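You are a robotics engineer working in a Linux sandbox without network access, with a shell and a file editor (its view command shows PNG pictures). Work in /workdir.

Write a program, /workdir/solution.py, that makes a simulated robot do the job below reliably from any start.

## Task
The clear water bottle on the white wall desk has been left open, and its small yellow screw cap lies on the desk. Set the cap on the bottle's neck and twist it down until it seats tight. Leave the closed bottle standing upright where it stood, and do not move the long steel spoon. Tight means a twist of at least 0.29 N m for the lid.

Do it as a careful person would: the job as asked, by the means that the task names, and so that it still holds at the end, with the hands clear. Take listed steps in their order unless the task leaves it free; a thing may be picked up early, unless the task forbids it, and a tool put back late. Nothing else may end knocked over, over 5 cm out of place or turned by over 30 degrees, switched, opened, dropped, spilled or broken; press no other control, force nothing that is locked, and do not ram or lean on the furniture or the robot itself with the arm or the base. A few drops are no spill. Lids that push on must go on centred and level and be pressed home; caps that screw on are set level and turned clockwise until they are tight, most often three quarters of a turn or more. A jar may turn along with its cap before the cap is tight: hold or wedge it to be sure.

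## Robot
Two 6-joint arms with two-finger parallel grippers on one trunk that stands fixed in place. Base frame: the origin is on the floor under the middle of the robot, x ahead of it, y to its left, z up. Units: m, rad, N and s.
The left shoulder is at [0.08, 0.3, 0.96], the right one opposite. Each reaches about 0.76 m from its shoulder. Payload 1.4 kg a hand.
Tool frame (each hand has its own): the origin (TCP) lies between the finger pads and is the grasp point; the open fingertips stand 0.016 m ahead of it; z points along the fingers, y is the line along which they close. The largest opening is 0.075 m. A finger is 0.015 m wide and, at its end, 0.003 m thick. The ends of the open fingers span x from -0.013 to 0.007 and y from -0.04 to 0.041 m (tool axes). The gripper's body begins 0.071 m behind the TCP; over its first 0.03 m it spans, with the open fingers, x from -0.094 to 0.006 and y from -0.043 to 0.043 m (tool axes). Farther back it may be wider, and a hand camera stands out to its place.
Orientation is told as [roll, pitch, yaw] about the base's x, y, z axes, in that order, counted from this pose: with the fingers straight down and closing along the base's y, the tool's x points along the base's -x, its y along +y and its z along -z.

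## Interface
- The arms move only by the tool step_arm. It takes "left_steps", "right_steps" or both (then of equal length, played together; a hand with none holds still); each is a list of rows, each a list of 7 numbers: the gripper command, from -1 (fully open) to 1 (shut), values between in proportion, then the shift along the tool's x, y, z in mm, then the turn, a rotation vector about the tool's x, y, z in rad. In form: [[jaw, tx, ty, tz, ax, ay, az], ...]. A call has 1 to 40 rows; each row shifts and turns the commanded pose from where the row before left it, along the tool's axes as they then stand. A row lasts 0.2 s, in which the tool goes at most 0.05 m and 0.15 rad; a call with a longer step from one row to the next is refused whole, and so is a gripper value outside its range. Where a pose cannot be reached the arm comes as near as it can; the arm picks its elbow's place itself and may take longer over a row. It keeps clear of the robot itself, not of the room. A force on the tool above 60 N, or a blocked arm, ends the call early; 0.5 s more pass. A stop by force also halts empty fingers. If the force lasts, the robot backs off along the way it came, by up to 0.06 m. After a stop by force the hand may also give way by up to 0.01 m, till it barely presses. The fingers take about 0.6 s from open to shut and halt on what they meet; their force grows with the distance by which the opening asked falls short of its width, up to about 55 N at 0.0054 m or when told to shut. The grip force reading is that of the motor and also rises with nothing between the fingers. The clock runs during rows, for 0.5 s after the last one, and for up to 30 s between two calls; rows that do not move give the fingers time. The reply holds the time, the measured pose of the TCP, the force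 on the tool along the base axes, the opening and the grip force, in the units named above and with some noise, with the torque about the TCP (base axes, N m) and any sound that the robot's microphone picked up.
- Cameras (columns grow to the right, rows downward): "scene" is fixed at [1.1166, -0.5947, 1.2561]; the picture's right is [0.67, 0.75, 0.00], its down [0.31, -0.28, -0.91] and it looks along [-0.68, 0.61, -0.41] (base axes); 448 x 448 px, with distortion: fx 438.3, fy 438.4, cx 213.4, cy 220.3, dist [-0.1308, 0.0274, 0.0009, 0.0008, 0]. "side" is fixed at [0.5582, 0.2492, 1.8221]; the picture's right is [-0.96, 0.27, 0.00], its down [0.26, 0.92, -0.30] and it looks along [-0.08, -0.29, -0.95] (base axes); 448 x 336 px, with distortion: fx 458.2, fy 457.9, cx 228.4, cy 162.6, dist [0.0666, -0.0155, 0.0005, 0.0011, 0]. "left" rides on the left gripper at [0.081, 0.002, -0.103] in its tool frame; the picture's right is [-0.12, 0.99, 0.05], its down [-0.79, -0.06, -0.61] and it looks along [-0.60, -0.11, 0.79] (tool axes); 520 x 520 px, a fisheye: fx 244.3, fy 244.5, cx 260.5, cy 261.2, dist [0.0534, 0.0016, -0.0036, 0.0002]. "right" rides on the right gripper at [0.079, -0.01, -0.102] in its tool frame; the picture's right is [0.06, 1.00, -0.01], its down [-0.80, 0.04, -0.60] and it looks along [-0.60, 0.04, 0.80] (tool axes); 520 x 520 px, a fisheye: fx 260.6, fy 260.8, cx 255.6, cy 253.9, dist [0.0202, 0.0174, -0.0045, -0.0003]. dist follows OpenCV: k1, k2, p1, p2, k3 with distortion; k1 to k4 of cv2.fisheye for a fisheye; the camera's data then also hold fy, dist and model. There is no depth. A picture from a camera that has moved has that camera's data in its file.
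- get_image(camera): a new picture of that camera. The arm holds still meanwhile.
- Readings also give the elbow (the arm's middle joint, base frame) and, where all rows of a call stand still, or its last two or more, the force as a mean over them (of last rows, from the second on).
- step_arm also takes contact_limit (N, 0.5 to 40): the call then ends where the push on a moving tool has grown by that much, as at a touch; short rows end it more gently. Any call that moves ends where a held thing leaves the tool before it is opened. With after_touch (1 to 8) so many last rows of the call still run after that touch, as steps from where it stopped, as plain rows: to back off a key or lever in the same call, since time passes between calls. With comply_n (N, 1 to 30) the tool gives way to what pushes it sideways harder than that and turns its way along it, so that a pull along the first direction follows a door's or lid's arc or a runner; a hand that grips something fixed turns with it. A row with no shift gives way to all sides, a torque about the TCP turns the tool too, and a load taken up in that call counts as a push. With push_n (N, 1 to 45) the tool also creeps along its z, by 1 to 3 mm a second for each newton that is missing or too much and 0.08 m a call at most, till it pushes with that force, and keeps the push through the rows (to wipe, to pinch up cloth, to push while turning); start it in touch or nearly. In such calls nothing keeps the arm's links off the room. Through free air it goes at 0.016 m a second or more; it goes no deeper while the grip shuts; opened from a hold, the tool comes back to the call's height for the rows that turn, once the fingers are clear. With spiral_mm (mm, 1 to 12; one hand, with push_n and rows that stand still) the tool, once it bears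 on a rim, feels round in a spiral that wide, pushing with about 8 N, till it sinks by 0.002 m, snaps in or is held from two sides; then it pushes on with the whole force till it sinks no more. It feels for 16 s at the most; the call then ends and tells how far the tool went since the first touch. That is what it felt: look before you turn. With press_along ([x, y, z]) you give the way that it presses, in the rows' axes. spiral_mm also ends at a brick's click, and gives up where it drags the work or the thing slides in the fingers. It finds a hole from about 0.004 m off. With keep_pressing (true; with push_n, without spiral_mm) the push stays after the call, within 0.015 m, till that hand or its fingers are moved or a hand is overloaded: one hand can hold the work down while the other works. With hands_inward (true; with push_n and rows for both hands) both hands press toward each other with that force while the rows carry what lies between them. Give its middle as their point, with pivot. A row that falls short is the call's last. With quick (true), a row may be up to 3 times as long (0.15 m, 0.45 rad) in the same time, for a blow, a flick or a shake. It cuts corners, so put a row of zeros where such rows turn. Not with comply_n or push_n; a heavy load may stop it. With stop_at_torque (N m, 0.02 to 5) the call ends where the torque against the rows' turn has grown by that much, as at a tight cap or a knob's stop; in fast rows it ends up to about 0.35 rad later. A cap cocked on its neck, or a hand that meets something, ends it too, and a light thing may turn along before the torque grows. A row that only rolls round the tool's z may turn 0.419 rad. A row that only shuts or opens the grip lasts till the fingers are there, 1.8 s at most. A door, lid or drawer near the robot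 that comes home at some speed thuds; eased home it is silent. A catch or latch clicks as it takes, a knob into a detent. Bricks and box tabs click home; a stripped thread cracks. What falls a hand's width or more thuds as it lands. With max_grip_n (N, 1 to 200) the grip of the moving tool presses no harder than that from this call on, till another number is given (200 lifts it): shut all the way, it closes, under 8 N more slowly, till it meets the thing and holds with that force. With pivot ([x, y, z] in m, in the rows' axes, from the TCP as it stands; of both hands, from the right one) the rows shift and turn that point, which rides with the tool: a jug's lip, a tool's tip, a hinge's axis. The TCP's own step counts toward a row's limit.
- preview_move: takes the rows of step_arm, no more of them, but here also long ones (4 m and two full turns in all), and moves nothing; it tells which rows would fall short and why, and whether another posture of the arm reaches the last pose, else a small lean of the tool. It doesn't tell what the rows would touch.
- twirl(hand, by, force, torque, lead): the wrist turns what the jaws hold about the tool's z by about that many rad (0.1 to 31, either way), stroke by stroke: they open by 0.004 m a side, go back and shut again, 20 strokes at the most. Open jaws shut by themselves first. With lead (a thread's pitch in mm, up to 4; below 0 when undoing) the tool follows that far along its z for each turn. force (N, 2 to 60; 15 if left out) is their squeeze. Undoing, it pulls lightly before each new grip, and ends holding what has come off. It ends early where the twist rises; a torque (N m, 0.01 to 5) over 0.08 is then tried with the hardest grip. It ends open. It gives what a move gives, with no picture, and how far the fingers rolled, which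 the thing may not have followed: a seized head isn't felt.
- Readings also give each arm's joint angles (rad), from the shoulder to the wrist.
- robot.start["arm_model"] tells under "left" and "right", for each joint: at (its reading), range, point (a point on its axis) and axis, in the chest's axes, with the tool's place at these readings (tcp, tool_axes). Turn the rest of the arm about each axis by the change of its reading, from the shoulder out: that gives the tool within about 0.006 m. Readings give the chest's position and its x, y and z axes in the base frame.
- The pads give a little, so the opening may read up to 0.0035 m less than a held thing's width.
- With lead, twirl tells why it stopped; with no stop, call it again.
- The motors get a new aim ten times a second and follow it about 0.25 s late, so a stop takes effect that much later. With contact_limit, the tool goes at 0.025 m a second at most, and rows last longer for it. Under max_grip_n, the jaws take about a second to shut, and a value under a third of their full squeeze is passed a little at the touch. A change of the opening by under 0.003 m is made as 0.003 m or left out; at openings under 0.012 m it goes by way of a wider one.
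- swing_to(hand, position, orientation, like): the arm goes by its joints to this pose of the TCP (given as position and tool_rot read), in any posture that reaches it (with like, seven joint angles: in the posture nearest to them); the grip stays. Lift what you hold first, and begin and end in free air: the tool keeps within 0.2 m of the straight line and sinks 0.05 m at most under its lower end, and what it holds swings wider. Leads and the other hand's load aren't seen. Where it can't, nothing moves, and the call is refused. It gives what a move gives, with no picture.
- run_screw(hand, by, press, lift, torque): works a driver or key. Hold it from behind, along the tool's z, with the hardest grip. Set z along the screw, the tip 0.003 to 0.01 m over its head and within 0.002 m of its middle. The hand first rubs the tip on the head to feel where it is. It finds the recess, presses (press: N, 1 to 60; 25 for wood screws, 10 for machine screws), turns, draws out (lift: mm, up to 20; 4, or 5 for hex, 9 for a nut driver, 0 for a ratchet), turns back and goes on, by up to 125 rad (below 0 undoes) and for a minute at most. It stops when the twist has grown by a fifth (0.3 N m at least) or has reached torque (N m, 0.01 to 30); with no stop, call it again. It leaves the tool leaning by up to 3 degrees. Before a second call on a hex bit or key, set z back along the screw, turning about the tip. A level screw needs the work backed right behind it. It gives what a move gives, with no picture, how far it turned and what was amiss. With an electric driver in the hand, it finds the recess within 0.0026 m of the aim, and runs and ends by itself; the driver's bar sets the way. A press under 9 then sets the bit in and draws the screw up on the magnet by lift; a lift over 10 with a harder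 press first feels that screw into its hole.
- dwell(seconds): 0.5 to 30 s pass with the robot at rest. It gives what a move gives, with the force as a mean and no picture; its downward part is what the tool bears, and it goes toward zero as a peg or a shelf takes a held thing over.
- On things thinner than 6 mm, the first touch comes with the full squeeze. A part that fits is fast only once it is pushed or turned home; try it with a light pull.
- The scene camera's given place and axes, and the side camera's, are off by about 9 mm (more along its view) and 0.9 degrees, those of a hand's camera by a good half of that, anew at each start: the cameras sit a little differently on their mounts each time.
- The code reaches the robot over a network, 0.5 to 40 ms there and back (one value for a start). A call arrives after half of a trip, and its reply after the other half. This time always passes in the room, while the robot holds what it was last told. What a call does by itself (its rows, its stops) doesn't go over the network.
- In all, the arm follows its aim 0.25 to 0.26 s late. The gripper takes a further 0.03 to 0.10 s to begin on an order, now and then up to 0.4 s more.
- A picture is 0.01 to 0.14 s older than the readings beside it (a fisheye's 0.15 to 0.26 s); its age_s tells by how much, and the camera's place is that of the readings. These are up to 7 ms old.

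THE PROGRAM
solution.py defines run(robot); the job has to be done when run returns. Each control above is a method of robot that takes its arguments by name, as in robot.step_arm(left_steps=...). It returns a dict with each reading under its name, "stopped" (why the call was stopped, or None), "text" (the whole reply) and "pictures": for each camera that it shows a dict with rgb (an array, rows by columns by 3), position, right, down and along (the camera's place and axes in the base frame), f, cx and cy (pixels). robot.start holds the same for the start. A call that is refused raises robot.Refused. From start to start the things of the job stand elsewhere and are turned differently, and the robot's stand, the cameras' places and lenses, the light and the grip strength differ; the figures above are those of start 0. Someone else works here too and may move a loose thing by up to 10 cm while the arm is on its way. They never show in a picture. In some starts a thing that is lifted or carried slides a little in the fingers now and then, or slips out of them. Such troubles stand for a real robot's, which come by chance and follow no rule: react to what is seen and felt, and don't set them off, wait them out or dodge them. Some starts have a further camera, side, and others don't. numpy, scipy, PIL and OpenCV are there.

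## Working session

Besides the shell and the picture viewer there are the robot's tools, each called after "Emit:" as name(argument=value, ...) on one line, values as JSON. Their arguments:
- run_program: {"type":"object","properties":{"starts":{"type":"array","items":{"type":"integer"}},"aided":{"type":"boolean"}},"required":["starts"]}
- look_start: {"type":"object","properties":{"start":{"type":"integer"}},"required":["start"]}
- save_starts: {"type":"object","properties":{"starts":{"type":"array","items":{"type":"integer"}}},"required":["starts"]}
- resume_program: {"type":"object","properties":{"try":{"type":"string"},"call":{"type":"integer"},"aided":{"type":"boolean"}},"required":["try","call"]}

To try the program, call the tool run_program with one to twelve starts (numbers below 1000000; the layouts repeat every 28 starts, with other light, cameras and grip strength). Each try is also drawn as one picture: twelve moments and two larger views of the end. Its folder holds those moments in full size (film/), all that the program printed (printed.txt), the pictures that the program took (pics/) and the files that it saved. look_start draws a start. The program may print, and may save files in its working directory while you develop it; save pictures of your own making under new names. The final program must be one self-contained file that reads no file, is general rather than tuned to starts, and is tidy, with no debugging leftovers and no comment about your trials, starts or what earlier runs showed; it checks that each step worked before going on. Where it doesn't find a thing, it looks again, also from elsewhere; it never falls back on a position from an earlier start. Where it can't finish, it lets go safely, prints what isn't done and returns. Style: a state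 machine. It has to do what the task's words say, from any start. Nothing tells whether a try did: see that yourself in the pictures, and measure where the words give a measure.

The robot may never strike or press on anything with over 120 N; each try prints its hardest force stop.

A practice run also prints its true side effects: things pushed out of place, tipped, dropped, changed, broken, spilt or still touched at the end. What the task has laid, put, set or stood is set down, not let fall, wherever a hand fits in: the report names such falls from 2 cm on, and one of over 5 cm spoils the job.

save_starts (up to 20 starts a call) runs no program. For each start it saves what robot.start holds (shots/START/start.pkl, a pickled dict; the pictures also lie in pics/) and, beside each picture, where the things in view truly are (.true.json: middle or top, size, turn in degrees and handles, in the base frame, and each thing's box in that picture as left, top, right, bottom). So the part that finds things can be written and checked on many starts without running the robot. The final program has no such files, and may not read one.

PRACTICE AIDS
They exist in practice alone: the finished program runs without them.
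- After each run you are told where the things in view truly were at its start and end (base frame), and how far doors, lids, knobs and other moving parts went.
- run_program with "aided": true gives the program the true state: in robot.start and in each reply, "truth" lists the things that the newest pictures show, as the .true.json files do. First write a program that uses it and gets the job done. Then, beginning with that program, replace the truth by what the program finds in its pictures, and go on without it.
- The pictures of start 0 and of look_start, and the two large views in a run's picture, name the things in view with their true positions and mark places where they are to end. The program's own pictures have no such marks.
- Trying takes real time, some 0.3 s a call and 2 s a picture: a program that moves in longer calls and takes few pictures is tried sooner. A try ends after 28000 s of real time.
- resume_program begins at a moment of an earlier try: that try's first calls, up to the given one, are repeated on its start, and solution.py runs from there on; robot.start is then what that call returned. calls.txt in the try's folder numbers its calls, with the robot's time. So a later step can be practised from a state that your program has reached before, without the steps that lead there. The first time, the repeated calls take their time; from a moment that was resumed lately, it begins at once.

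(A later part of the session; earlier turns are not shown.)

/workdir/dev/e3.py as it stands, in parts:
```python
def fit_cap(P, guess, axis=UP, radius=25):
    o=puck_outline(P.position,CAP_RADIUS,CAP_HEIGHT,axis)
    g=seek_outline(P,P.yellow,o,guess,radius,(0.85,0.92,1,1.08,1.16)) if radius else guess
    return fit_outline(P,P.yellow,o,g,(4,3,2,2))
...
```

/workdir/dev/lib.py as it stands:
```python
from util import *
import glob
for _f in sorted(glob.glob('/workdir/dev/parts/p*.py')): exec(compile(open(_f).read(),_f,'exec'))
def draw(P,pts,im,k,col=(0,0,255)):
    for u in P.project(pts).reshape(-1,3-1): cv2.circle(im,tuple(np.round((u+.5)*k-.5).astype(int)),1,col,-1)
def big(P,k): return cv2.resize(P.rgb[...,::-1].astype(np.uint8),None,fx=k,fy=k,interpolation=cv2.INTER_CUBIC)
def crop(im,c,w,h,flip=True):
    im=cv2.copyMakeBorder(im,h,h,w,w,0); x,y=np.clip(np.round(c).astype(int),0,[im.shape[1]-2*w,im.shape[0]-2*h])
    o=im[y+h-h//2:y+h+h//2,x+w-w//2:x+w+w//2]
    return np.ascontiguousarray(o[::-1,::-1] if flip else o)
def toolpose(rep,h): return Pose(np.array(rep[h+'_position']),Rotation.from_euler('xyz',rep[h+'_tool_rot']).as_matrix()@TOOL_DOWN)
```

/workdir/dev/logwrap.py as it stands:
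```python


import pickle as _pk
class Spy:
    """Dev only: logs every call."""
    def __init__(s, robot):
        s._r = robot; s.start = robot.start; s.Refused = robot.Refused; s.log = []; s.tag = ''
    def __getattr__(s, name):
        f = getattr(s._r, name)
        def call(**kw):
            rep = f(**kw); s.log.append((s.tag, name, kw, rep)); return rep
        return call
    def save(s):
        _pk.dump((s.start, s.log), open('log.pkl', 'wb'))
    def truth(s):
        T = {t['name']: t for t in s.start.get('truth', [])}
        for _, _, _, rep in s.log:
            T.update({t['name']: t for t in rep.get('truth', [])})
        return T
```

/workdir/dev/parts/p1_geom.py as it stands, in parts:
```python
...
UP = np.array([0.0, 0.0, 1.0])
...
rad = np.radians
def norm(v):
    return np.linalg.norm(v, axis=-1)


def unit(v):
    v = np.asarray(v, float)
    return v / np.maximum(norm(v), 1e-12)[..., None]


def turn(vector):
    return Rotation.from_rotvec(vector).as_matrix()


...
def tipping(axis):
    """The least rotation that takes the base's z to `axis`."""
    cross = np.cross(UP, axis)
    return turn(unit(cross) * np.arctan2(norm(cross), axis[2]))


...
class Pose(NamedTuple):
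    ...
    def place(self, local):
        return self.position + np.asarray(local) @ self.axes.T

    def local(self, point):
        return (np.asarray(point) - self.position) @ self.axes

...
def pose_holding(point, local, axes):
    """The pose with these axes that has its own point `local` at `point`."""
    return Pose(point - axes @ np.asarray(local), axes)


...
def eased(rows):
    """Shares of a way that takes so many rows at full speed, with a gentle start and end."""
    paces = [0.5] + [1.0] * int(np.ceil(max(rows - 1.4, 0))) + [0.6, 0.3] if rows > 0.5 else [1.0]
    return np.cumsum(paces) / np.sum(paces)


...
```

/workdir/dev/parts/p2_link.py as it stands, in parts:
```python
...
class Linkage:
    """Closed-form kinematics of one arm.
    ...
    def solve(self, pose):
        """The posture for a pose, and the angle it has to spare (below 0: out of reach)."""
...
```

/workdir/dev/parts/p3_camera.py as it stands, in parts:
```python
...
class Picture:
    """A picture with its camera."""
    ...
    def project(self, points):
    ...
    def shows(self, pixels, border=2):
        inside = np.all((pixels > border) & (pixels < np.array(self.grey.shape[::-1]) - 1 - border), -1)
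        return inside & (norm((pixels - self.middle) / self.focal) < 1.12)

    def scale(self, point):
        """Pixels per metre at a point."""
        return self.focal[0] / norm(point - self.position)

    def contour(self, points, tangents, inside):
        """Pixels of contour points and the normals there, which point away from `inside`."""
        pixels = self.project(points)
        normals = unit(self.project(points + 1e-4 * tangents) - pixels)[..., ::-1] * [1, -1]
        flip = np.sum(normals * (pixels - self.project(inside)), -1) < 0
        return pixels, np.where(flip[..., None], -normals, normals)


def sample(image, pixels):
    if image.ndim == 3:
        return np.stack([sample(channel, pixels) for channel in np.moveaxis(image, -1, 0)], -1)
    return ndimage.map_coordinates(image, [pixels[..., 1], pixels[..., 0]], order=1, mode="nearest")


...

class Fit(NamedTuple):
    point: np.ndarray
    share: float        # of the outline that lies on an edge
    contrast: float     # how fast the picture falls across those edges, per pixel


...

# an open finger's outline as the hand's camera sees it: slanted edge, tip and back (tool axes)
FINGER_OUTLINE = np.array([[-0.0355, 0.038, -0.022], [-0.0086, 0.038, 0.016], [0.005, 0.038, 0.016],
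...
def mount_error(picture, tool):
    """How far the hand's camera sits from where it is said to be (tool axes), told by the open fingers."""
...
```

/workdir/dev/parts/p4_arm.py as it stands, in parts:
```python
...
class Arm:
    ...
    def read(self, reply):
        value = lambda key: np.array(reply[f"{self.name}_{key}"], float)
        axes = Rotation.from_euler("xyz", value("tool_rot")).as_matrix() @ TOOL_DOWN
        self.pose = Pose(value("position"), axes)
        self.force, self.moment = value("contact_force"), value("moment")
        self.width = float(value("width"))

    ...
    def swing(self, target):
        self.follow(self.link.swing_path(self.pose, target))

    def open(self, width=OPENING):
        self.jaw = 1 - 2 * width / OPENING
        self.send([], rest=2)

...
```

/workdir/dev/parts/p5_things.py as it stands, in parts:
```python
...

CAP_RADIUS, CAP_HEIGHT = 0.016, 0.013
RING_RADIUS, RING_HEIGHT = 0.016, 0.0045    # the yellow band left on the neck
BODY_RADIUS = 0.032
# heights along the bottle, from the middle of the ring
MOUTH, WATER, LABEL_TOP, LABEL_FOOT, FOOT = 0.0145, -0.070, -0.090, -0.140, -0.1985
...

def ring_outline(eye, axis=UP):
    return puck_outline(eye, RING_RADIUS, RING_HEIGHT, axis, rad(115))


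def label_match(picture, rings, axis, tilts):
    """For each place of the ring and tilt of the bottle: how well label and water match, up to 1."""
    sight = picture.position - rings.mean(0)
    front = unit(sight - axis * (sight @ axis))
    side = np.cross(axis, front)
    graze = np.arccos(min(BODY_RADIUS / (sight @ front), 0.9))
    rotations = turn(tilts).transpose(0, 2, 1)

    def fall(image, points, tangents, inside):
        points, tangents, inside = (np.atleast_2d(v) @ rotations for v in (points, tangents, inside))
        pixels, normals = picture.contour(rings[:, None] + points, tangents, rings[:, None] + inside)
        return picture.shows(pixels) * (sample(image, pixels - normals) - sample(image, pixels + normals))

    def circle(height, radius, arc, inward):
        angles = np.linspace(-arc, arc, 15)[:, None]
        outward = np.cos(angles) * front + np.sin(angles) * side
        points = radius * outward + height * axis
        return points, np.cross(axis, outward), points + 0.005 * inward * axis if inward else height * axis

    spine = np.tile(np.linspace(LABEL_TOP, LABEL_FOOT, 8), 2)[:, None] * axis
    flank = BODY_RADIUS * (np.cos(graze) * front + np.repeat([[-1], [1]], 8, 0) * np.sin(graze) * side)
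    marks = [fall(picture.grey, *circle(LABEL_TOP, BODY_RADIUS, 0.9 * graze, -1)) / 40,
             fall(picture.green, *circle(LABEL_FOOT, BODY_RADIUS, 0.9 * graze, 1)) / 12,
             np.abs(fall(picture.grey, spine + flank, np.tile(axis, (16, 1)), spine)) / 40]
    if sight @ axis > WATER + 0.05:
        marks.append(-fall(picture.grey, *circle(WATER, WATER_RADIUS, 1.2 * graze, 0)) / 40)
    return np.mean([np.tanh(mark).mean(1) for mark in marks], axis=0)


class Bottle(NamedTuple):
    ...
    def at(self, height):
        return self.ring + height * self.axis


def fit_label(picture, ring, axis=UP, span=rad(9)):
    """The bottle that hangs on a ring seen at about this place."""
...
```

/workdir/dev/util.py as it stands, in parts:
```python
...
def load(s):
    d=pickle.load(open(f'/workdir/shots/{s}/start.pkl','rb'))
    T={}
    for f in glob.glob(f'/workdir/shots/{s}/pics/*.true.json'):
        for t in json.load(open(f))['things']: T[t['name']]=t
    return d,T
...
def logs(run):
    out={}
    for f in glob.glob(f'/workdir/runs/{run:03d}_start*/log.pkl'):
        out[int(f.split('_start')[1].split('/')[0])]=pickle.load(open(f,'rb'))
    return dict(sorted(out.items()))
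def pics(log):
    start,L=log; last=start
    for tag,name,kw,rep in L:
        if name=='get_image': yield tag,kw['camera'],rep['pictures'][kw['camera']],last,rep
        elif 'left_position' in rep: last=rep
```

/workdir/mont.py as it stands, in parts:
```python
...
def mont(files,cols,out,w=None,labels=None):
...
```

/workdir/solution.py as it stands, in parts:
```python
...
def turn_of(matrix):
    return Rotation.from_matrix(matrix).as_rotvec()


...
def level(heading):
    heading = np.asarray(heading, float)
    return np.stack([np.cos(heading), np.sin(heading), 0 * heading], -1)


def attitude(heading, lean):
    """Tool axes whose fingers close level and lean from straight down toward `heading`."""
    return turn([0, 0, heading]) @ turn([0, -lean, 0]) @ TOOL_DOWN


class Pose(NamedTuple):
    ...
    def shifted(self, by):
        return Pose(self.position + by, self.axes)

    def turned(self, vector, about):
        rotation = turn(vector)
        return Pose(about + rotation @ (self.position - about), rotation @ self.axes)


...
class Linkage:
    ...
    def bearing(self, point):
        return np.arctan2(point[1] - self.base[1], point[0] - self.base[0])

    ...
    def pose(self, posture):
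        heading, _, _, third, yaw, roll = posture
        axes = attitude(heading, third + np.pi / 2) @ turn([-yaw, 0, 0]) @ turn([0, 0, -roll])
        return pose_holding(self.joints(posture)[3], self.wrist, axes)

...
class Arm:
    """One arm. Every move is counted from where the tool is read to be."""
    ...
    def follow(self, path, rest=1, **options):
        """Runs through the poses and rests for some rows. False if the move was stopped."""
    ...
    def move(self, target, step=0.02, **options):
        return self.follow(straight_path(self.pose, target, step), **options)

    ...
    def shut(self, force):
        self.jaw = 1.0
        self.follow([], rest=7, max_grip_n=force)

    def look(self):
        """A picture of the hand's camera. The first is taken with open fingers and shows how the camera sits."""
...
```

View /workdir/m1.png

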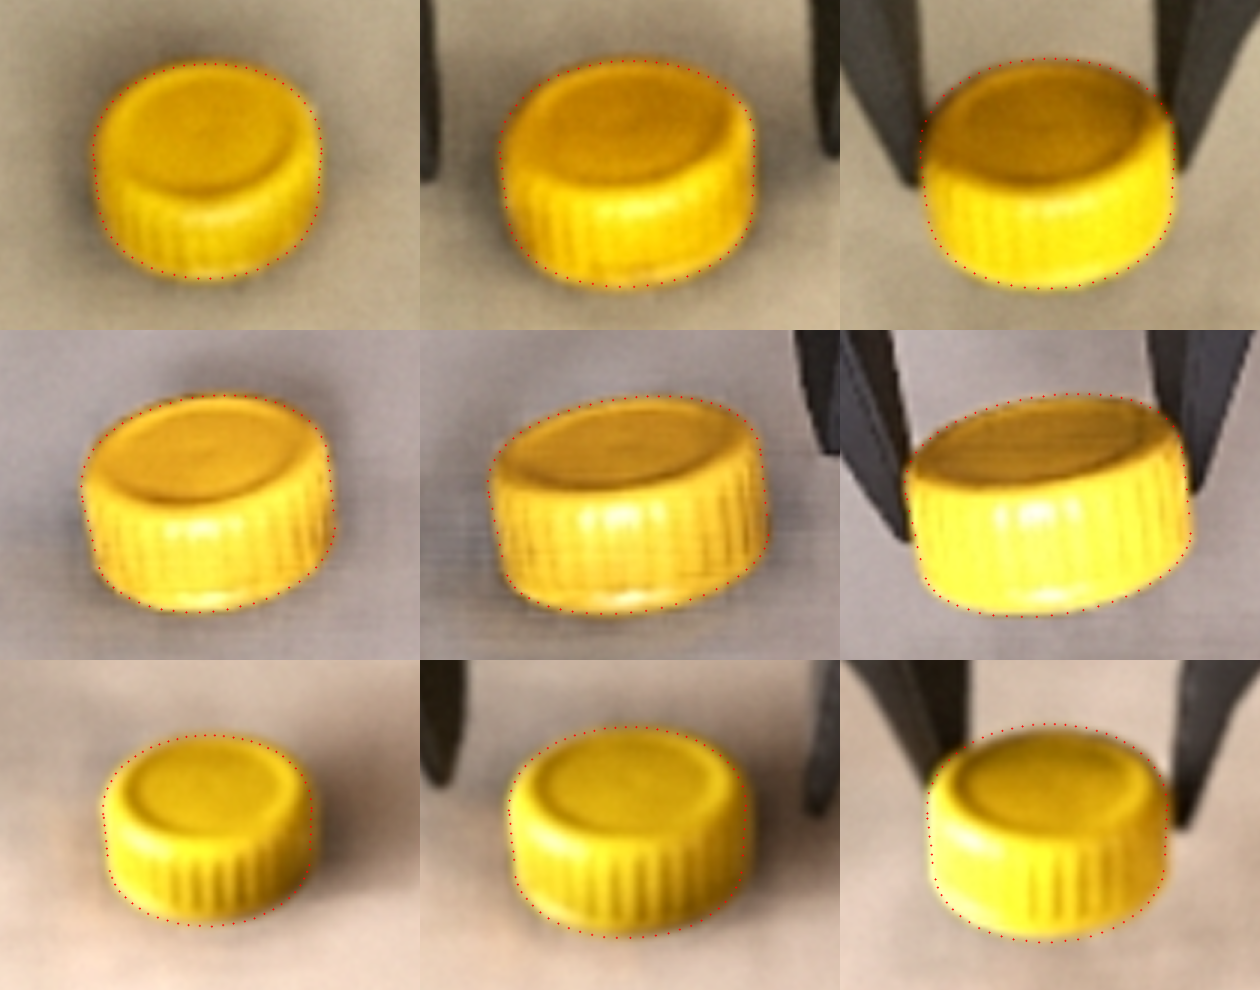

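```bash
cd /workdir/dev && python - <<'EOF'
p='/workdir/dev/parts/p3_camera.py'
s=open(p).read()
i=s.index("class Fit"); j=s.index("# an open finger's outline")
s=s[:i]+'''class Puck(NamedTuple):
    """A short cylinder whose outline can be seen up to `arc` to either side of its front."""
    radius: float
    height: float
    rounding: float = 0.0
    arc: float = np.pi

    def outline(self, eye, middle, axis):
        """Points of the outline and their tangents."""
        sight = eye - middle
        front = unit(sight - axis * (sight @ axis))
        around = lambda angle: np.cos(angle) * front + np.sin(angle) * np.cross(axis, front)
        outward = around(np.linspace(-self.arc, self.arc, 61)[:, None])
        points, tangents = [], []
        for end, bevel in ((-1, 0.0), (1, self.rounding)):
            seen = outward[(outward @ sight > self.radius) != (end * (sight @ axis) > self.height / 2)]
            edge = (self.radius - bevel) * seen + end * (self.height / 2 - bevel) * axis
            away = unit(np.cross(np.cross(axis, seen), sight - edge))
            points.append(edge + bevel * away * np.sign(np.sum(away * edge, -1))[:, None])
            tangents.append(np.cross(axis, seen))
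        graze = np.arccos(min(self.radius / (sight @ front), 1.0))
        rises = np.linspace(-0.35 * self.height, 0.35 * self.height - self.rounding / 2, 6)[:, None]
        for angle in (-graze, graze):
            points.append(self.radius * around(angle) + rises * axis)
            tangents.append(np.tile(axis, (len(rises), 1)))
        return middle + np.concatenate(points), np.concatenate(tangents)


class Fit(NamedTuple):
    point: np.ndarray
    axis: np.ndarray
    share: float        # of the outline that lies on an edge
    contrast: float     # how fast the picture falls across those edges, per pixel


def seek_puck(picture, puck, guess, axis, radius, depths):
    """Where, within `radius` pixels of a guess, a yellow puck fits best: a start for fit_puck."""
    sight = guess - picture.position
    right = unit(np.cross(sight, picture.axes[:, 1]))
    across = np.stack([right, unit(np.cross(sight, right))]) / picture.scale(guess)
    steps = np.arange(-radius, radius + 0.1, max(1.0, radius / 20))
    grid = np.stack(np.meshgrid(steps, steps), -1).reshape(-1, 2)
    best = -np.inf, guess
    for depth in depths:
        middle = picture.position + sight * depth
        pixels, normals = picture.contour(*puck.outline(picture.position, middle, axis), middle)
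        middles = middle + depth * grid @ across
        probes = pixels + (picture.project(middles) - picture.project(middle))[:, None]
        fall = sample(picture.yellow, probes - 1.2 * normals) - sample(picture.yellow, probes + 1.2 * normals)
        scores = np.tanh(fall / 40).mean(1)
        best = max(best, (scores.max(), middles[scores.argmax()]), key=lambda pair: pair[0])
    return best[1]


def fit_puck(picture, image, puck, guess, axis, reaches, tilt=1e-4):
    """Shifts a puck, and tilts it by about `tilt`, until `image` falls across its outline.

    A colour image falls where it goes from the colour inside to that outside.
    """
    point, given = np.array(guess, float), axis
    stiffness = np.diag(np.array([0.02, 0.02, 0.02, tilt, tilt]) ** -2.0)
    for reach in reaches:
        points, tangents = puck.outline(picture.position, point, axis)
        pixels, normals = picture.contour(points, tangents, point)
        steps = np.arange(-reach, reach + 0.01, 0.25)
        probes, across = pixels[:, None] + steps[:, None] * normals[:, None], 0.75 * normals[:, None]
        fall = (sample(image, probes - across) - sample(image, probes + across)) / 1.5
        if image.ndim == 3:
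            change = unit(sample(image, pixels - 2.5 * normals) - sample(image, pixels + 2.5 * normals))
            fall = np.sum(fall * change[:, None], -1)
        fall = ndimage.gaussian_filter1d(fall, 1.5, axis=1, mode="nearest")
        best = np.argmax(fall * np.exp(-0.5 * (steps / reach) ** 2), axis=1)
        contrast = fall[np.arange(len(best)), best]
        peak = np.maximum(fall - 0.8 * contrast[:, None], 0) * (np.abs(steps - steps[best, None]) <= 1) + 1e-9
        offsets = (peak @ steps) / peak.sum(1)
        usable = picture.shows(pixels) & (contrast > 3)
        if usable.sum() < 8:
            return Fit(point, axis, 0.0, 0.0)
        hinges = tipping(axis).T[:2]
        motions = [*np.eye(3), *(np.cross(hinge, points - point) for hinge in hinges)]
        slopes = np.stack([np.sum((picture.project(points + 1e-4 * motion) - pixels) * normals, -1) * 1e4
                           for motion in motions], -1)
        trust = usable * np.minimum(contrast / np.median(contrast[usable]), 1)
        pull = stiffness @ [0, 0, 0, *(hinges @ np.cross(axis, given))]
        change = np.zeros(5)
        for spread in np.array([1.0, 0.5, 0.25, 0.25]) * reach:
            weighted = slopes.T * trust / (1 + ((offsets - slopes @ change) / spread) ** 2) ** 2
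            change = np.linalg.solve(weighted @ slopes + stiffness, weighted @ offsets + pull)
        point, axis = point + change[:3], turn(change[3:] @ hinges) @ axis
    good = usable & (np.abs(offsets - slopes @ change) < 0.8)
    return Fit(point, axis, good.mean(), np.median(contrast[good]) if good.any() else 0.0)


'''+s[j:]
open(p,'w').write(s)
p='/workdir/dev/parts/p5_things.py'
s=open(p).read()
i=s.index("CAP_RADIUS, CAP_HEIGHT"); j=s.index("BODY_RADIUS = ")
s=s[:i]+'''CAP = Puck(0.0155, 0.013, rounding=0.003)
RING = Puck(0.0155, 0.0045, arc=rad(115))    # the yellow band left on the neck
'''+s[j:]
i=s.index("def ring_outline"); j=s.index("def label_match")
s=s[:i]+'''def fit_cap(picture, guess, axis=UP, radius=25):
    start = seek_puck(picture, CAP, guess, axis, radius, (0.85, 0.92, 1, 1.08, 1.16))
    rough = fit_puck(picture, picture.yellow, CAP, start, axis, (4, 3))
    return fit_puck(picture, picture.rgb, CAP, rough.point, axis, (3, 2, 2), tilt=rad(8))


def fit_ring(picture, guess, axis=UP, radius=25):
    start = seek_puck(picture, RING, guess, axis, radius, (0.85, 0.92, 1, 1.08, 1.16))
    return fit_puck(picture, picture.yellow, RING, start, axis, (4, 3, 2, 2))


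'''+s[j:]
open(p,'w').write(s)
EOF
cat >> lib.py <<'EOF'
def calibrated(log):
    """yields tag,cam,Picture(calibrated),tool pose,reply"""
    start=log[0]; cal={}
    for tag,c,p,last,rep in pics(log):
        if c not in('left','right'): yield tag,c,Picture(p),None,rep; continue
        if c not in cal:
            P0=Picture(start['pictures'][c]); T0=toolpose(start,c); cal[c]=(P0,T0,mount_error(P0,T0))
        P0,T0,m=cal[c]
        P=Picture(p); T=pose_holding(P.position,T0.local(P0.position),P.axes@P0.axes.T@T0.axes); P.position+=T.axes@m
        yield tag,c,P,T,rep
def true0(log,name):
    for x in log[0].get('truth',[]):
        if x['name']==name: return np.array(x['centre'])
np.set_printoptions(suppress=True,linewidth=200)
def mm(v): return np.round(np.asarray(v)*1000,1).tolist()
def dg(v): return np.round(np.degrees(v),1).tolist()
EOF
cat > t16.py <<'EOF'
from lib import *
L=logs(5); ims=[]
for s in L:
    C=true0(L[s],'lid')
    for tag,c,P,T,rep in calibrated(L[s]):
        if tag in('cap10','h40','h20','h8','h0','shut','lift'):
            if tag=='lift': C=T.place(Cl)
            f=fit_cap(P,C); C=f.point; Cl=T.local(C)
            print(s,tag,mm(C),mm(Cl),round(norm(C-P.position),3),f.share.round(2),dg(f.axis[:2]),dg(f.axis@T.axes[:,1]))
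            if tag in('h40','h8','lift'):
                k=6; im=big(P,k); draw(P,CAP.outline(P.position,C,f.axis)[0],im,k); ims.append(crop(im,P.project(C)*k,560,440))
mont(ims,3,'/workdir/m1.png',w=420)
L=logs(4)
for s in L:
    B=true0(L[s],'water bottle')+[0,0,0.092]; out=[]
    for tag,c,P,T,rep in calibrated(L[s]):
        if tag in('far','over','over2','over3','pre'):
            f=fit_ring(P,B,radius=40); b=fit_label(P,f.point); f2=fit_puck(P,P.yellow,RING,f.point,b.axis,(2,2))
            out.append(f'{mm(f2.point-B)} {dg(b.axis[:2])}')
    print(s,*out)
EOF
python t16.py
```

```text
17 cap10 [565.4, 92.6, 749.1] [4.4, -5.9, 107.8] 0.23 1.0 [-1.1, 1.2] 1.1
17 h40 [561.1, 91.0, 750.2] [16.6, -4.3, 36.5] 0.159 0.99 [-0.6, 3.3] 2.9
17 h20 [560.8, 92.0, 750.5] [6.9, -1.1, 20.9] 0.15 0.97 [-0.9, 4.2] 3.6
17 h8 [559.2, 92.6, 751.6] [7.1, 0.1, 11.3] 0.141 0.97 [-0.2, 3.3] 3.0
17 h0 [559.3, 92.5, 751.2] [6.9, -0.0, 11.5] 0.142 0.95 [-0.5, 3.6] 3.2
17 shut [557.3, 89.0, 751.7] [5.8, -0.6, 11.1] 0.142 0.92 [-0.0, 4.7] 3.9
17 lift [546.8, 93.6, 779.9] [6.2, -0.6, 10.5] 0.141 0.93 [0.0, 1.2] 0.7
20 cap10 [607.6, 51.8, 752.0] [39.0, 4.4, 101.0] 0.204 1.0 [0.8, -1.8] -1.3
20 h40 [607.2, 50.8, 752.9] [16.1, 1.0, 33.8] 0.148 1.0 [-0.2, -2.0] -1.8
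20 h20 [606.9, 50.5, 753.4] [15.2, -0.9, 20.6] 0.137 1.0 [-0.6, -1.4] -1.2
20 h8 [607.0, 50.1, 753.5] [7.4, -1.2, 12.4] 0.134 1.0 [-0.6, -0.5] -0.7
20 h0 [606.1, 49.0, 753.3] [6.4, -1.3, 8.7] 0.132 0.96 [-0.1, -0.3] -0.2
20 shut [606.8, 51.2, 753.5] [6.8, 0.1, 7.9] 0.131 0.96 [0.1, -0.8] -0.2
20 lift [599.8, 54.7, 781.0] [7.1, 0.0, 7.7] 0.13 0.99 [1.4, -1.4] -0.2
24 cap10 [483.0, -352.7, 739.7] [19.1, -0.4, 110.5] 0.235 0.93 [2.0, 4.1] 4.4
24 h40 [483.4, -351.7, 744.1] [7.0, 1.6, 28.3] 0.165 0.9 [4.1, 1.5] 1.9
24 h20 [483.5, -350.0, 744.5] [14.3, 1.2, 17.3] 0.151 0.92 [3.9, 0.8] 1.2
24 h8 [484.5, -350.0, 743.9] [12.6, -2.1, 9.7] 0.145 0.85 [3.3, 0.5] 0.8
24 h0 [483.4, -350.8, 743.9] [11.4, -2.2, 7.7] 0.144 0.89 [4.2, 0.8] 1.0
24 shut [482.0, -352.9, 745.1] [12.5, -0.1, 5.6] 0.142 0.93 [4.0, 0.8] -0.1
24 lift [469.0, -347.9, 768.1] [12.0, 0.4, 6.6] 0.143 0.9 [6.5, 1.6] 2.1
0 [-0.8, -4.0, 15.8] [-4.3, 0.3] [3.5, -3.4, 9.1] [-3.2, 0.6] [4.3, -1.7, 9.2] [-3.6, 0.3] [2.6, -4.3, 9.9] [-3.3, 0.4] [2.3, -2.2, 14.2] [-3.6, -0.1]
2 [-4.1, 8.2, 10.6] [-2.8, -4.1] [-0.3, 4.2, 7.0] [-1.9, -4.1] [1.2, 3.4, 4.4] [-1.6, -3.8] [-0.2, 0.6, 7.5] [-2.4, -4.4] [1.5, 2.8, 6.2] [-1.9, -3.2]
5 [-5.9, -0.5, 4.5] [-0.4, 1.3] [-2.1, 3.2, 3.7] [0.6, 1.1] [1.2, 1.7, 3.2] [0.0, 1.7] [-2.0, 1.2, 2.3] [1.3, 0.7] [1.0, 1.8, 0.7] [0.3, -0.4]
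9 [-3.1, -1.1, 0.3] [0.2, 2.1] [-1.1, -4.0, 0.6] [-0.0, 2.4] [-0.3, -2.2, -0.7] [2.3, 1.9] [1.0, -2.9, 1.3] [-0.4, 2.3] [0.2, 0.7, 0.1] [0.3, 2.3]
11 [-0.3, 1.9, 18.2] [-5.5, 0.6] [2.3, 0.7, 10.6] [-4.7, 0.8] [3.6, 1.1, 9.3] [-4.2, 1.1] [3.7, -2.4, 11.1] [-4.9, 0.2] [-0.1, 0.2, 17.6] [-5.5, 1.1]
12 [-7.4, -6.5, 12.5] [-1.0, 5.7] [-3.0, -6.3, 7.8] [-0.9, 5.8] [-2.0, -3.2, 6.9] [-0.1, 5.6] [-2.2, -6.3, 8.1] [-1.4, 5.5] [-2.7, -4.3, 8.8] [-1.3, 5.7]
19 [-6.3, 19.0, -9.2] [2.6, -2.2] [-6.3, 17.0, -1.4] [3.1, -2.7] [-4.3, 14.2, -2.9] [3.7, -2.2] [-0.4, 14.7, -5.1] [3.2, -3.3] [3.2, 14.6, -13.9] [2.7, -2.3]
20 [-5.2, 4.6, 5.2] [-1.3, -1.2] [0.5, 2.5, 1.8] [-0.1, -1.2] [0.7, 1.5, 1.4] [-0.2, -0.7] [0.1, -0.4, 3.2] [-0.6, -1.5] [1.7, 2.2, 0.6] [-0.2, -0.8]
22 [-10.3, -0.3, 1.7] [0.4, 3.5] [-4.2, -2.9, 1.8] [1.2, 3.4] [-4.5, -2.2, 1.2] [2.1, 4.4] [-1.3, -4.9, 0.3] [1.2, 3.4] [-2.1, -3.2, -4.7] [1.0, 4.2]
23 [-3.7, -5.8, 25.7] [-5.9, 2.2] [5.6, -3.4, 24.4] [-2.7, 1.1] [-14.7, -9.0, 13.2] [-2.5, -0.7] [0.4, -3.7, 23.0] [-3.6, 2.4] [-2.1, -2.7, 22.6] [-2.2, 1.2]
24 [-11.7, -8.0, 6.6] [-2.0, 0.3] [-3.3, -3.7, 2.8] [0.0, 0.9] [-1.2, -5.9, 2.9] [0.4, -0.1] [-3.8, -3.0, 2.9] [-0.5, 1.6] [-3.9, -6.2, -0.5] [-2.2, 0.4]
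27 [-1.9, -5.9, 18.8] [-4.7, 3.6] [1.5, -7.7, 10.7] [-4.0, 3.0] [2.0, -5.6, 10.1] [-3.3, 3.4] [1.3, -8.7, 11.5] [-4.4, 2.9] [0.4, -5.7, 17.0] [-4.4, 3.4]
```

View /workdir/m1.png

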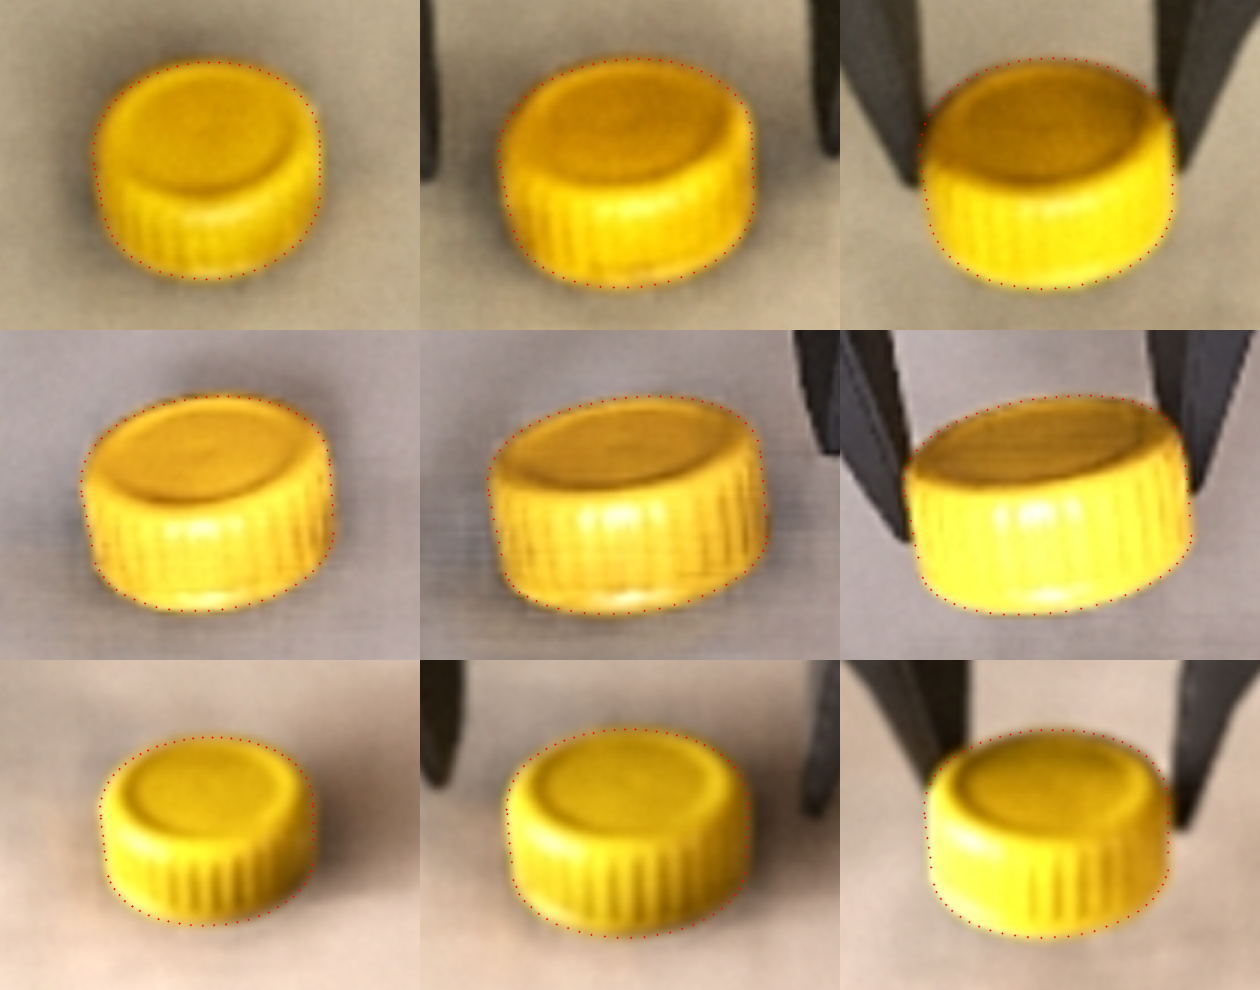

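```bash
cd /workdir/dev && cat >> parts/p5_things.py <<'EOF'


def fit_body(picture, bottle, span=0.012):
    """The bottle by its label alone, for when the ring is hidden or near."""
    middle = (LABEL_TOP + LABEL_FOOT) / 2
    ray = unit(bottle.at(middle) - picture.position)
    side = unit(np.cross(ray, bottle.axis))
    down, ahead = np.cross(ray, side), np.cross(bottle.axis, side)
    state, reach = np.zeros(5), np.array([span, span, span, rad(4), rad(4)])
    for counts in np.array([[8, 8, 2, 1, 0], [2, 2, 2, 2, 0], [2, 2, 2, 1, 1], [1, 1, 1, 1, 1], [1, 1, 1, 1, 1]]):
        steps = (np.arange(-n, n + 1) / max(n, 1) for n in counts)
        states = state + np.stack(np.meshgrid(*steps), -1).reshape(-1, 5) * reach
        tilts = states[:, 3:] @ [ahead, side]
        rings = bottle.at(middle) + states[:, :3] @ [side, down, ray] - middle * (turn(tilts) @ bottle.axis)
        match = label_match(picture, rings, bottle.axis, tilts)
        best = np.argmax(match - 0.01 * np.sum((states / [span, span, span, rad(4), rad(2)]) ** 2, -1))
        state, reach = states[best], np.where(counts > 0, reach / np.maximum(counts, 1.7), reach)
    return Bottle(rings[best], turn(tilts[best]) @ bottle.axis, match[best])
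EOF
cat > e4.py <<'EOF'

def mm(v): return np.round(np.asarray(v)*1000,1).tolist()
def dg(v): return np.round(np.degrees(v),1).tolist()
def see_bottle(a,guess,radius=30):
    P=a.look(); f=fit_ring(P,guess,radius=radius); b=fit_label(P,f.point)
    return P,f,b
def run(robot):
    robot=Spy(robot); T=robot.truth()
    B=np.array(T['water bottle']['centre']); C=np.array(T['lid']['centre']); R=B+UP*0.092
    s=1 if B[1]>-0.05 else -1
    N,F=[Arm(robot,n) for n in (('left','right') if s>0 else ('right','left'))]
    def scene(tag): robot.tag=tag; robot.get_image(camera='scene'); robot.get_image(camera='side')
    try:
        for a in (N,F):
            p=a.pose.position; hd=a.link.bearing(p)
            a.move(Pose(p+[0,0,0.13],attitude(hd,rad(10))))
        N.swing(pose_holding(R,[0.03,0,0.06],attitude(N.link.bearing(R),rad(28)))); robot.tag='overB'
        P,f,b=see_bottle(N,R,40); up=b.axis; RN=b.ring; print('N sees',mm(RN-R),dg(up[:2]),round(b.match,2))
        N.move(N.pose.shifted(UP*0.05))
        hd=N.link.bearing(C)
        lean=rad(next(l for l in range(20,80,2) if min(N.link.solve(Pose(C+UP*h,tipping(up)@attitude(hd,rad(l))))[1] for h in (0,0.1))>0.15))
        A=tipping(up)@attitude(hd,lean)
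        grip=np.array([0.005,0,0.016])+attitude(0,lean).T@[0.001,0,0.0065-0.001]
        print('lean',dg(lean),mm(grip))
        N.swing(Pose(np.array([*C[:2],1.04])-0.08*level(hd),A))
        N.swing(pose_holding(C+UP*0.08,grip,A)); robot.tag='cap80'; P=N.look()
        for h in (0.025,0.008,0.0,0.0):
            f=fit_cap(P,C,up); C=f.point
            print(robot.tag,mm(C),mm(pose_holding(C,grip,N.pose.axes).position-N.pose.position),round(f.share,2),dg(f.axis[:2]))
            N.move(pose_holding(C+UP*h,grip,A),step=0.01); robot.tag='h%d'%(h*1000)
            if h==0.025: N.open(0.048)
            P=N.look()
        f=fit_cap(P,C,up); C=f.point
        print(robot.tag,mm(C),mm(pose_holding(C,grip,N.pose.axes).position-N.pose.position),round(f.share,2),N.force)
        N.shut(25); print('width',N.width); held=N.pose.local(C)
        N.move(N.pose.shifted(UP*0.05),step=0.01); robot.tag='lift'; f=fit_cap(N.look(),N.pose.place(held),up); held=N.pose.local(f.point)
        print(robot.tag,N.width,mm(held),round(f.share,2),dg(f.axis[:2]))
        N.swing(Pose(np.array([*C[:2],1.06])-0.08*level(hd),A))
        hN=N.link.bearing(R)
        h0,h1=(hN+rad(10),hN-rad(55)) if s>0 else (hN+rad(55),hN-rad(10))
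        N.swing(pose_holding(RN+UP*0.12,held,tipping(up)@attitude(h0,lean+rad(8))))
        # holder
        hF=F.link.bearing(B); LF=rad(76); AF=attitude(hF,LF); GH=-0.092
        F.swing(Pose(R+UP*(GH+0.06)-level(hF)*0.24,attitude(hF,rad(60))))
        F.swing(Pose(R+UP*(GH+0.01)-level(hF)*0.12,AF)); robot.tag='F120'
        P,f,b=see_bottle(F,R,40); print('F sees',mm(b.ring-R),dg(b.axis[:2]),round(b.match,2))
        b=fit_body(P,b); print('F body',mm(b.ring-R),dg(b.axis[:2]),round(b.match,2))
        for d in (0.06,0.03,0.0,0.0):
            AF=tipping(b.axis)@attitude(hF,LF)
            F.move(Pose(b.at(GH)-level(hF)*d,AF),step=0.01); robot.tag='F%d'%(d*1000)
            b=fit_body(F.look(),b); print(robot.tag,mm(b.ring-R),dg(b.axis[:2]),round(b.match,2),mm(F.pose.local(b.at(GH))))
        F.shut(20); robot.tag='Fshut'; b=fit_body(F.look(),b); print(robot.tag,F.width,mm(b.ring-R),dg(b.axis[:2]),round(b.match,2),mm(F.pose.local(b.at(GH))),F.force)
        scene('held')
        A0,A1=(tipping(up)@attitude(h,lean) for h in (h0,h1))
        N.swing(pose_holding(RN+UP*0.05,held,A0))
        for h in (0.030,0.024,0.024):
            robot.tag='N%d'%(h*1000); P=N.look(); RN=fit_ring(P,RN,up,15).point; f=fit_cap(P,N.pose.place(held),up,6); held=N.pose.local(f.point)
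            print(robot.tag,mm(f.point-RN),mm(held),dg(f.axis[:2]))
            N.move(pose_holding(RN+up*h,held,A0),step=0.01)
        robot.tag='Nover'; P=N.look(); RN=fit_ring(P,RN,up,8).point; f=fit_cap(P,N.pose.place(held),up,6); print(robot.tag,mm(f.point-RN))
        base=pose_holding(RN,held,A0)
        for h in (0.020,0.016,0.012,0.008,0.004):
            N.move(base.shifted(up*h),step=0.003,free=False); robot.tag='down%d'%(h*1000); P=N.look()
            r=fit_ring(P,RN,up,4); f=fit_cap(P,N.pose.place(held),up,4)
            print(robot.tag,mm(N.pose.place(held)-RN),mm(f.point-r.point),N.force)
        scene('set')
        c=N.pose.place(held)
        for stroke in range(8):
            start=N.pose; done=False
            for k in range(1,7):
                ang=(h1-h0)*k/6; prev=(h1-h0)*(k-1)/6
                N.follow([start.turned(up*a,c).shifted(-up*0.004) for a in np.linspace(prev,ang,4)[1:]],rest=0,free=False)
                tq=(N.moment+np.cross(N.pose.position-c,N.force))@up
                print(stroke,k,'tq %.2f'%tq,'turn',dg(turn_of(N.pose.axes@start.axes.T)[2]),mm(N.pose.place(held)-c),N.force,N.width)
                if tq>0.55: done=True; break
            robot.tag='end%d'%stroke; N.look(); F.look()
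            N.open(0.046); robot.tag='open%d'%stroke; f=fit_cap(N.look(),N.pose.place(held),up,8); print('  cap',mm(f.point-RN),dg(f.axis[:2]),round(f.share,2))
            if done: break
            g=grip+attitude(0,lean).T@[0,0,-0.002]
            N.follow([pose_holding(f.point+(c-f.point)*t,g,tipping(up)@attitude(h1+(h0-h1)*t,lean)) for t in eased(10)])
            robot.tag='back%d'%stroke; f=fit_cap(N.look(),c,up,8); print('  cap',mm(f.point-RN),dg(f.axis[:2]),round(f.share,2))
            N.move(pose_holding(f.point,g,A0),step=0.005); c=f.point; N.shut(40); held=N.pose.local(c)
        N.move(N.pose.shifted(UP*0.03)); robot.tag='after'; N.look(); scene('after')
        N.move(N.pose.shifted(UP*0.05)); F.open(); F.move(F.pose.shifted(-level(hF)*0.12))
    finally:
        robot.save()
EOF
cat parts/p*.py logwrap.py e4.py > ../solution.py
```

```text
(no output)
```

Emit:
run_program(starts=[24], aided=true)

```text
start 24: the program crashed; ended at 34 s after 21 calls; force stops 0; side effects: desk water/cap is still touched; picture: runs/006_start24/film.png
truly, at the start (base frame, m): water bottle middle [0.488, -0.135, 0.848], turned -40.0 degrees; long spoon middle [0.487, -0.551, 0.743], turned -9.0 degrees; lid middle [0.483, -0.351, 0.748], turned -89.0 degrees; earthenware pot middle [0.51, -0.69, 0.779], turned -117.0 degrees; clear tub middle [0.715, -0.571, 0.759], turned -76.0 degrees
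truly, at the end (base frame, m): water bottle middle [0.488, -0.135, 0.848], turned -40.0 degrees; long spoon middle [0.487, -0.551, 0.743], turned -9.0 degrees; lid middle [0.412, -0.342, 1.05], turned -87.0 degrees
truly, parts that move: cardboard box left flap turns from -90 (shut) to 60 (open) degrees: 10.1 at the start, 10.1 to 10.1 on the way, 10.1 at the end; hamper lid turns from 0 (shut) to 60 (open) degrees: -0 at the start, -0 to -0 on the way, -0 at the end
N sees [-3.5, -3.7, 2.8] [-0.4, 0.5] 0.55
lean 20.0 [2.2, 0.0, 11.2]
cap80 [482.6, -351.0, 741.7] [1.4, 1.8, -81.5] 0.88 [1.3, 3.1]
h25 [483.1, -349.7, 743.9] [2.3, -0.1, -21.5] 0.93 [3.1, 2.5]
h8 [483.6, -350.1, 744.2] [0.1, -0.9, -8.1] 0.93 [3.1, 3.1]
h0 [483.0, -351.1, 744.6] [-1.5, 0.1, -0.8] 0.95 [3.7, 3.6]
h0 [484.6, -350.7, 743.1] [4.3, -0.6, -1.4] 0.95 [3.  0.3 2.3]
width 0.0307
lift 0.0307 [-1.1, 0.3, 12.8] 0.88 [3.4, 3.8]
Traceback (most recent call last):
  File "solution.py", line 590, in run
    N.swing(pose_holding(RN+UP*0.12,held,tipping(up)@attitude(h0,lean+rad(8))))
    ~~~~~~~^^^^^^^^^^^^^^^^^^^^^^^^^^^^^^^^^^^^^^^^^^^^^^^^^^^^^^^^^^^^^^^^^^^^
  File "solution.py", line 428, in swing
    self.follow(self.link.swing_path(self.pose, target))
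    ~~~~~~~~~~~^^^^^^^^^^^^^^^^^^^^^^^^^^^^^^^^^^^^^^^^^
  File "solution.py", line 408, in follow
    raise Trouble(f"the {self.name} arm cannot reach {pose.position.round(2)}")
<run_path>.Trouble: the right arm cannot reach [ 0.46 -0.25  1.08]
```

```bash
cd /workdir/dev
cat > t17.py <<'EOF'
from lib import *
d,T=load(0); link=Linkage(d['arm_model']['left'],np.array(d['chest position']))
for z in (0.955,1.0,1.05):
  print('z',z)
  for lean in (10,15,20,25,30,35,42):
    row=[]
    for off in (0,20,40,55,70):
        rs=[r for r in np.arange(0.25,0.8,0.005) if link.solve(Pose(link.base*[1,1,0]+[r,0,z],attitude(rad(off),rad(lean))))[1]>0.08]
        row.append('%.3f-%.3f'%(min(rs),max(rs)) if rs else '    -      ')
    print('  lean',lean,*row)
EOF
python t17.py
```

```text
z 0.955
  lean 10 0.250-0.465 0.250-0.460 0.250-0.460 0.250-0.455 0.250-0.445
  lean 15 0.250-0.490 0.250-0.490 0.250-0.485 0.250-0.475 0.250-0.455
  lean 20 0.250-0.515 0.250-0.510 0.250-0.505 0.250-0.490 0.250-0.470
  lean 25 0.250-0.540 0.250-0.535 0.250-0.520 0.250-0.510 0.250-0.480
  lean 30 0.250-0.560 0.250-0.555 0.250-0.540 0.250-0.520 0.250-0.490
  lean 35 0.250-0.585 0.250-0.580 0.250-0.560 0.250-0.535 0.250-0.500
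  lean 42 0.250-0.615 0.250-0.610 0.250-0.585 0.250-0.555 0.250-0.515
z 1.0
  lean 10 0.250-0.415 0.250-0.415 0.250-0.405 0.250-0.395 0.250-0.380
  lean 15 0.250-0.455 0.250-0.450 0.250-0.440 0.250-0.425 0.250-0.395
  lean 20 0.250-0.490 0.250-0.485 0.250-0.470 0.250-0.445 0.250-0.415
  lean 25 0.250-0.510 0.250-0.510 0.250-0.495 0.250-0.470 0.250-0.425
  lean 30 0.250-0.535 0.250-0.530 0.250-0.515 0.250-0.490 0.250-0.440
  lean 35 0.250-0.560 0.250-0.555 0.250-0.535 0.250-0.510 0.250-0.455
  lean 42 0.250-0.595 0.250-0.585 0.250-0.560 0.250-0.530 0.250-0.470
z 1.05
  lean 10 0.250-0.305 0.250-0.285     -           -           -      
  lean 15 0.250-0.385 0.250-0.375 0.250-0.345     -           -      
  lean 20 0.250-0.435 0.250-0.425 0.250-0.400 0.250-0.350     -      
  lean 25 0.250-0.475 0.250-0.465 0.250-0.440 0.250-0.395     -      
  lean 30 0.250-0.500 0.250-0.495 0.250-0.470 0.250-0.425     -      
  lean 35 0.250-0.525 0.250-0.520 0.250-0.500 0.250-0.455     -      
  lean 42 0.250-0.565 0.250-0.555 0.250-0.525 0.250-0.490 0.325-0.345
```

```bash
cd /workdir/dev && python - <<'EOF'
s=open('e4.py').read()
s=s.replace("(hN+rad(10),hN-rad(55)) if s>0 else (hN+rad(55),hN-rad(10))","(hN+rad(10),hN-rad(50)) if s>0 else (hN+rad(45),hN-rad(15))")
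s=s.replace("N.swing(pose_holding(RN+UP*0.12,held,tipping(up)@attitude(h0,lean+rad(8))))","")
s=s.replace("N.swing(pose_holding(RN+UP*0.05,held,A0))","N.swing(pose_holding(RN+UP*0.07,held,tipping(up)@attitude(hN,lean+rad(8)))); N.swing(pose_holding(RN+UP*0.04,held,A0))")
open('e4.py','w').write(s)
EOF
cat parts/p*.py logwrap.py e4.py > ../solution.py
```

```text
(no output)
```

Emit:
run_program(starts=[24], aided=true)

```text
start 24: the program ran to its end; ended at 122 s after 97 calls; force stops 0; side effects: none; picture: runs/007_start24/film.png
truly, at the start (base frame, m): water bottle middle [0.488, -0.135, 0.848], turned -40.0 degrees; long spoon middle [0.487, -0.551, 0.743], turned -9.0 degrees; lid middle [0.483, -0.351, 0.748], turned -89.0 degrees; earthenware pot middle [0.51, -0.69, 0.779], turned -117.0 degrees; clear tub middle [0.715, -0.571, 0.759], turned -76.0 degrees
truly, at the end (base frame, m): 
truly, parts that move: cardboard box left flap turns from -90 (shut) to 60 (open) degrees: 10.1 at the start, 10.1 to 10.1 on the way, 10.1 at the end; hamper lid turns from 0 (shut) to 60 (open) degrees: -0 at the start, -0 to -0 on the way, -0 at the end
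N sees [-4.2, -3.9, 3.6] [-0.7, 0.4] 0.55
lean 20.0 [2.2, 0.0, 11.2]
cap80 [481.6, -351.9, 743.7] [-0.7, 1.3, -81.1] 0.92 [5.5, -1.3]
h25 [482.3, -350.3, 744.5] [3.5, 0.2, -22.8] 0.93 [4.2, 3.8]
h8 [485.0, -350.0, 743.3] [-4.8, 1.4, -14.3] 0.9 [2.4, 1.1]
h0 [483.7, -350.1, 744.3] [-3.5, 1.0, -0.3] 0.88 [3.6, 2.9]
h0 [483.7, -350.0, 744.6] [-3.6, 0.9, 0.0] 0.85 [ 4.4 -1.  -0.2]
width 0.0304
lift 0.0304 [4.6, 0.3, 10.3] 0.96 [4.9, 4.0]
F sees [5.5, -10.9, -1.1] [-1.3, -0.7] 0.78
F body [2.7, -7.3, -1.0] [-1.0, -0.5] 0.83
F60 [3.9, -4.0, 0.1] [-0.7, -0.2] 0.83 [-11.5, 2.0, 56.8]
F30 [7.8, -2.1, 2.6] [-0.4, 0.1] 0.78 [-7.9, 3.5, 30.8]
F0 [6.4, -3.0, 3.7] [-1.6, -1.0] 0.81 [-0.9, 1.5, -1.1]
F0 [6.3, -2.9, 4.3] [-1.3, -0.7] 0.8 [-1.1, -0.2, -0.7]
Fshut 0.0601 [6.0, -4.1, 4.2] [-1.0, -0.4] 0.9 [-0.5, 0.4, -0.3] [ 0.6 -0.1 -0.9]
N30 [-2.2, 1.1, 40.5] [6.2, -0.3, 9.9] [0.4, 0.9]
N24 [-5.9, -0.7, 25.0] [4.4, 0.4, 12.7] [1.1, -0.6]
N24 [-1.6, 1.2, 24.2] [5.4, 0.0, 11.2] [-0.1, -0.8]
Nover [1.0, 1.9, 24.0]
down20 [0.1, 1.6, 24.3] [-0.3, -0.6, 26.5] [0.9 0.6 0.2]
down16 [0.6, 0.6, 18.4] [0.6, -0.6, 19.9] [0.7 1.2 1. ]
down12 [0.1, 0.2, 15.5] [-0.6, -3.8, 19.6] [5.8 2.  1.9]
down8 [0.4, 0.4, 14.0] [0.2, -2.2, 16.6] [1.5 1.1 2.9]
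down4 [0.7, 0.6, 13.7] [-0.8, -5.4, 19.8] [4.6 1.3 6. ]
0 1 tq 0.08 turn -10.3 [0.8, 0.1, 0.2] [-2.6 -1.3 -2.7] 0.0304
0 2 tq 0.09 turn -20.2 [2.6, -0.2, 1.4] [7.  1.6 2.2] 0.0304
0 3 tq 0.04 turn -30.1 [0.3, -0.3, 0.1] [-1.4 -1.4 -2.1] 0.0304
0 4 tq 0.07 turn -39.8 [1.8, -0.6, 0.2] [ 1.6  0.6 -0.3] 0.0304
0 5 tq 0.08 turn -50.0 [1.2, -0.3, -0.4] [-6.3 -2.6 -1.8] 0.0304
0 6 tq -0.01 turn -60.0 [1.0, -1.7, -0.4] [-9.9 -4.5 -3.3] 0.0304
  cap [24.9, 14.0, -2.3] [-2.3, -0.6] 0.38
  cap [0.4, 1.0, 2.0] [3.3, 2.5] 0.64
1 1 tq 0.06 turn -9.9 [1.0, 0.4, -5.5] [5.7 1.7 1.8] 0.0
1 2 tq 0.08 turn -19.9 [1.4, -0.1, -4.5] [5.5 1.6 1.2] 0.0
1 3 tq 0.06 turn -30.0 [2.1, 0.8, -5.3] [6.2 1.6 1.8] 0.0
1 4 tq 0.02 turn -40.0 [2.1, 0.3, -4.8] [10.   4.6  3.1] 0.0
1 5 tq 0.04 turn -49.8 [0.6, 0.1, -2.2] [-3.9 -1.6 -1.8] 0.0
1 6 tq 0.03 turn -60.2 [1.2, -0.5, -2.2] [1.8 0.5 0.9] 0.0
  cap [-0.0, 3.0, -1.8] [-7.2, -2.4] 0.56
  cap [1.0, 2.4, 0.1] [4.9, 0.3] 0.62
2 1 tq 0.68 turn -7.0 [-3.1, 0.9, 0.2] [-2.7 -3.2  0.6] 0.0257
  cap [-1.1, 4.2, -0.4] [2.8, -0.9] 0.71
```

```bash
cd /workdir/dev && cat > v3.py <<'EOF'
from lib import *
import sys
run=int(sys.argv[1]); s=int(sys.argv[2]); tags=sys.argv[3].split(','); cams=sys.argv[4].split(',') if len(sys.argv)>4 else None
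k=float(sys.argv[5]) if len(sys.argv)>5 else 3
ims=[];lab=[]
for tag,c,P,T,rep in calibrated(logs(run)[s]):
    if any(tag.startswith(t) for t in tags) and (not cams or c in cams):
        if T is None or k==1: im=big(P,1); im=im if T is None else np.ascontiguousarray(im[::-1,::-1])
        else: im=crop(big(P,k),P.project(T.place([0.01,0,0.02]))*k,480,480)
        ims.append(im); lab.append(tag+' '+c[0])
mont(ims,min(4,len(ims)),'/workdir/m1.png',labels=lab)
EOF
python v3.py 7 24 N24,Nover,down,end0,open0,back0,after right
```

```text
(no output)
```

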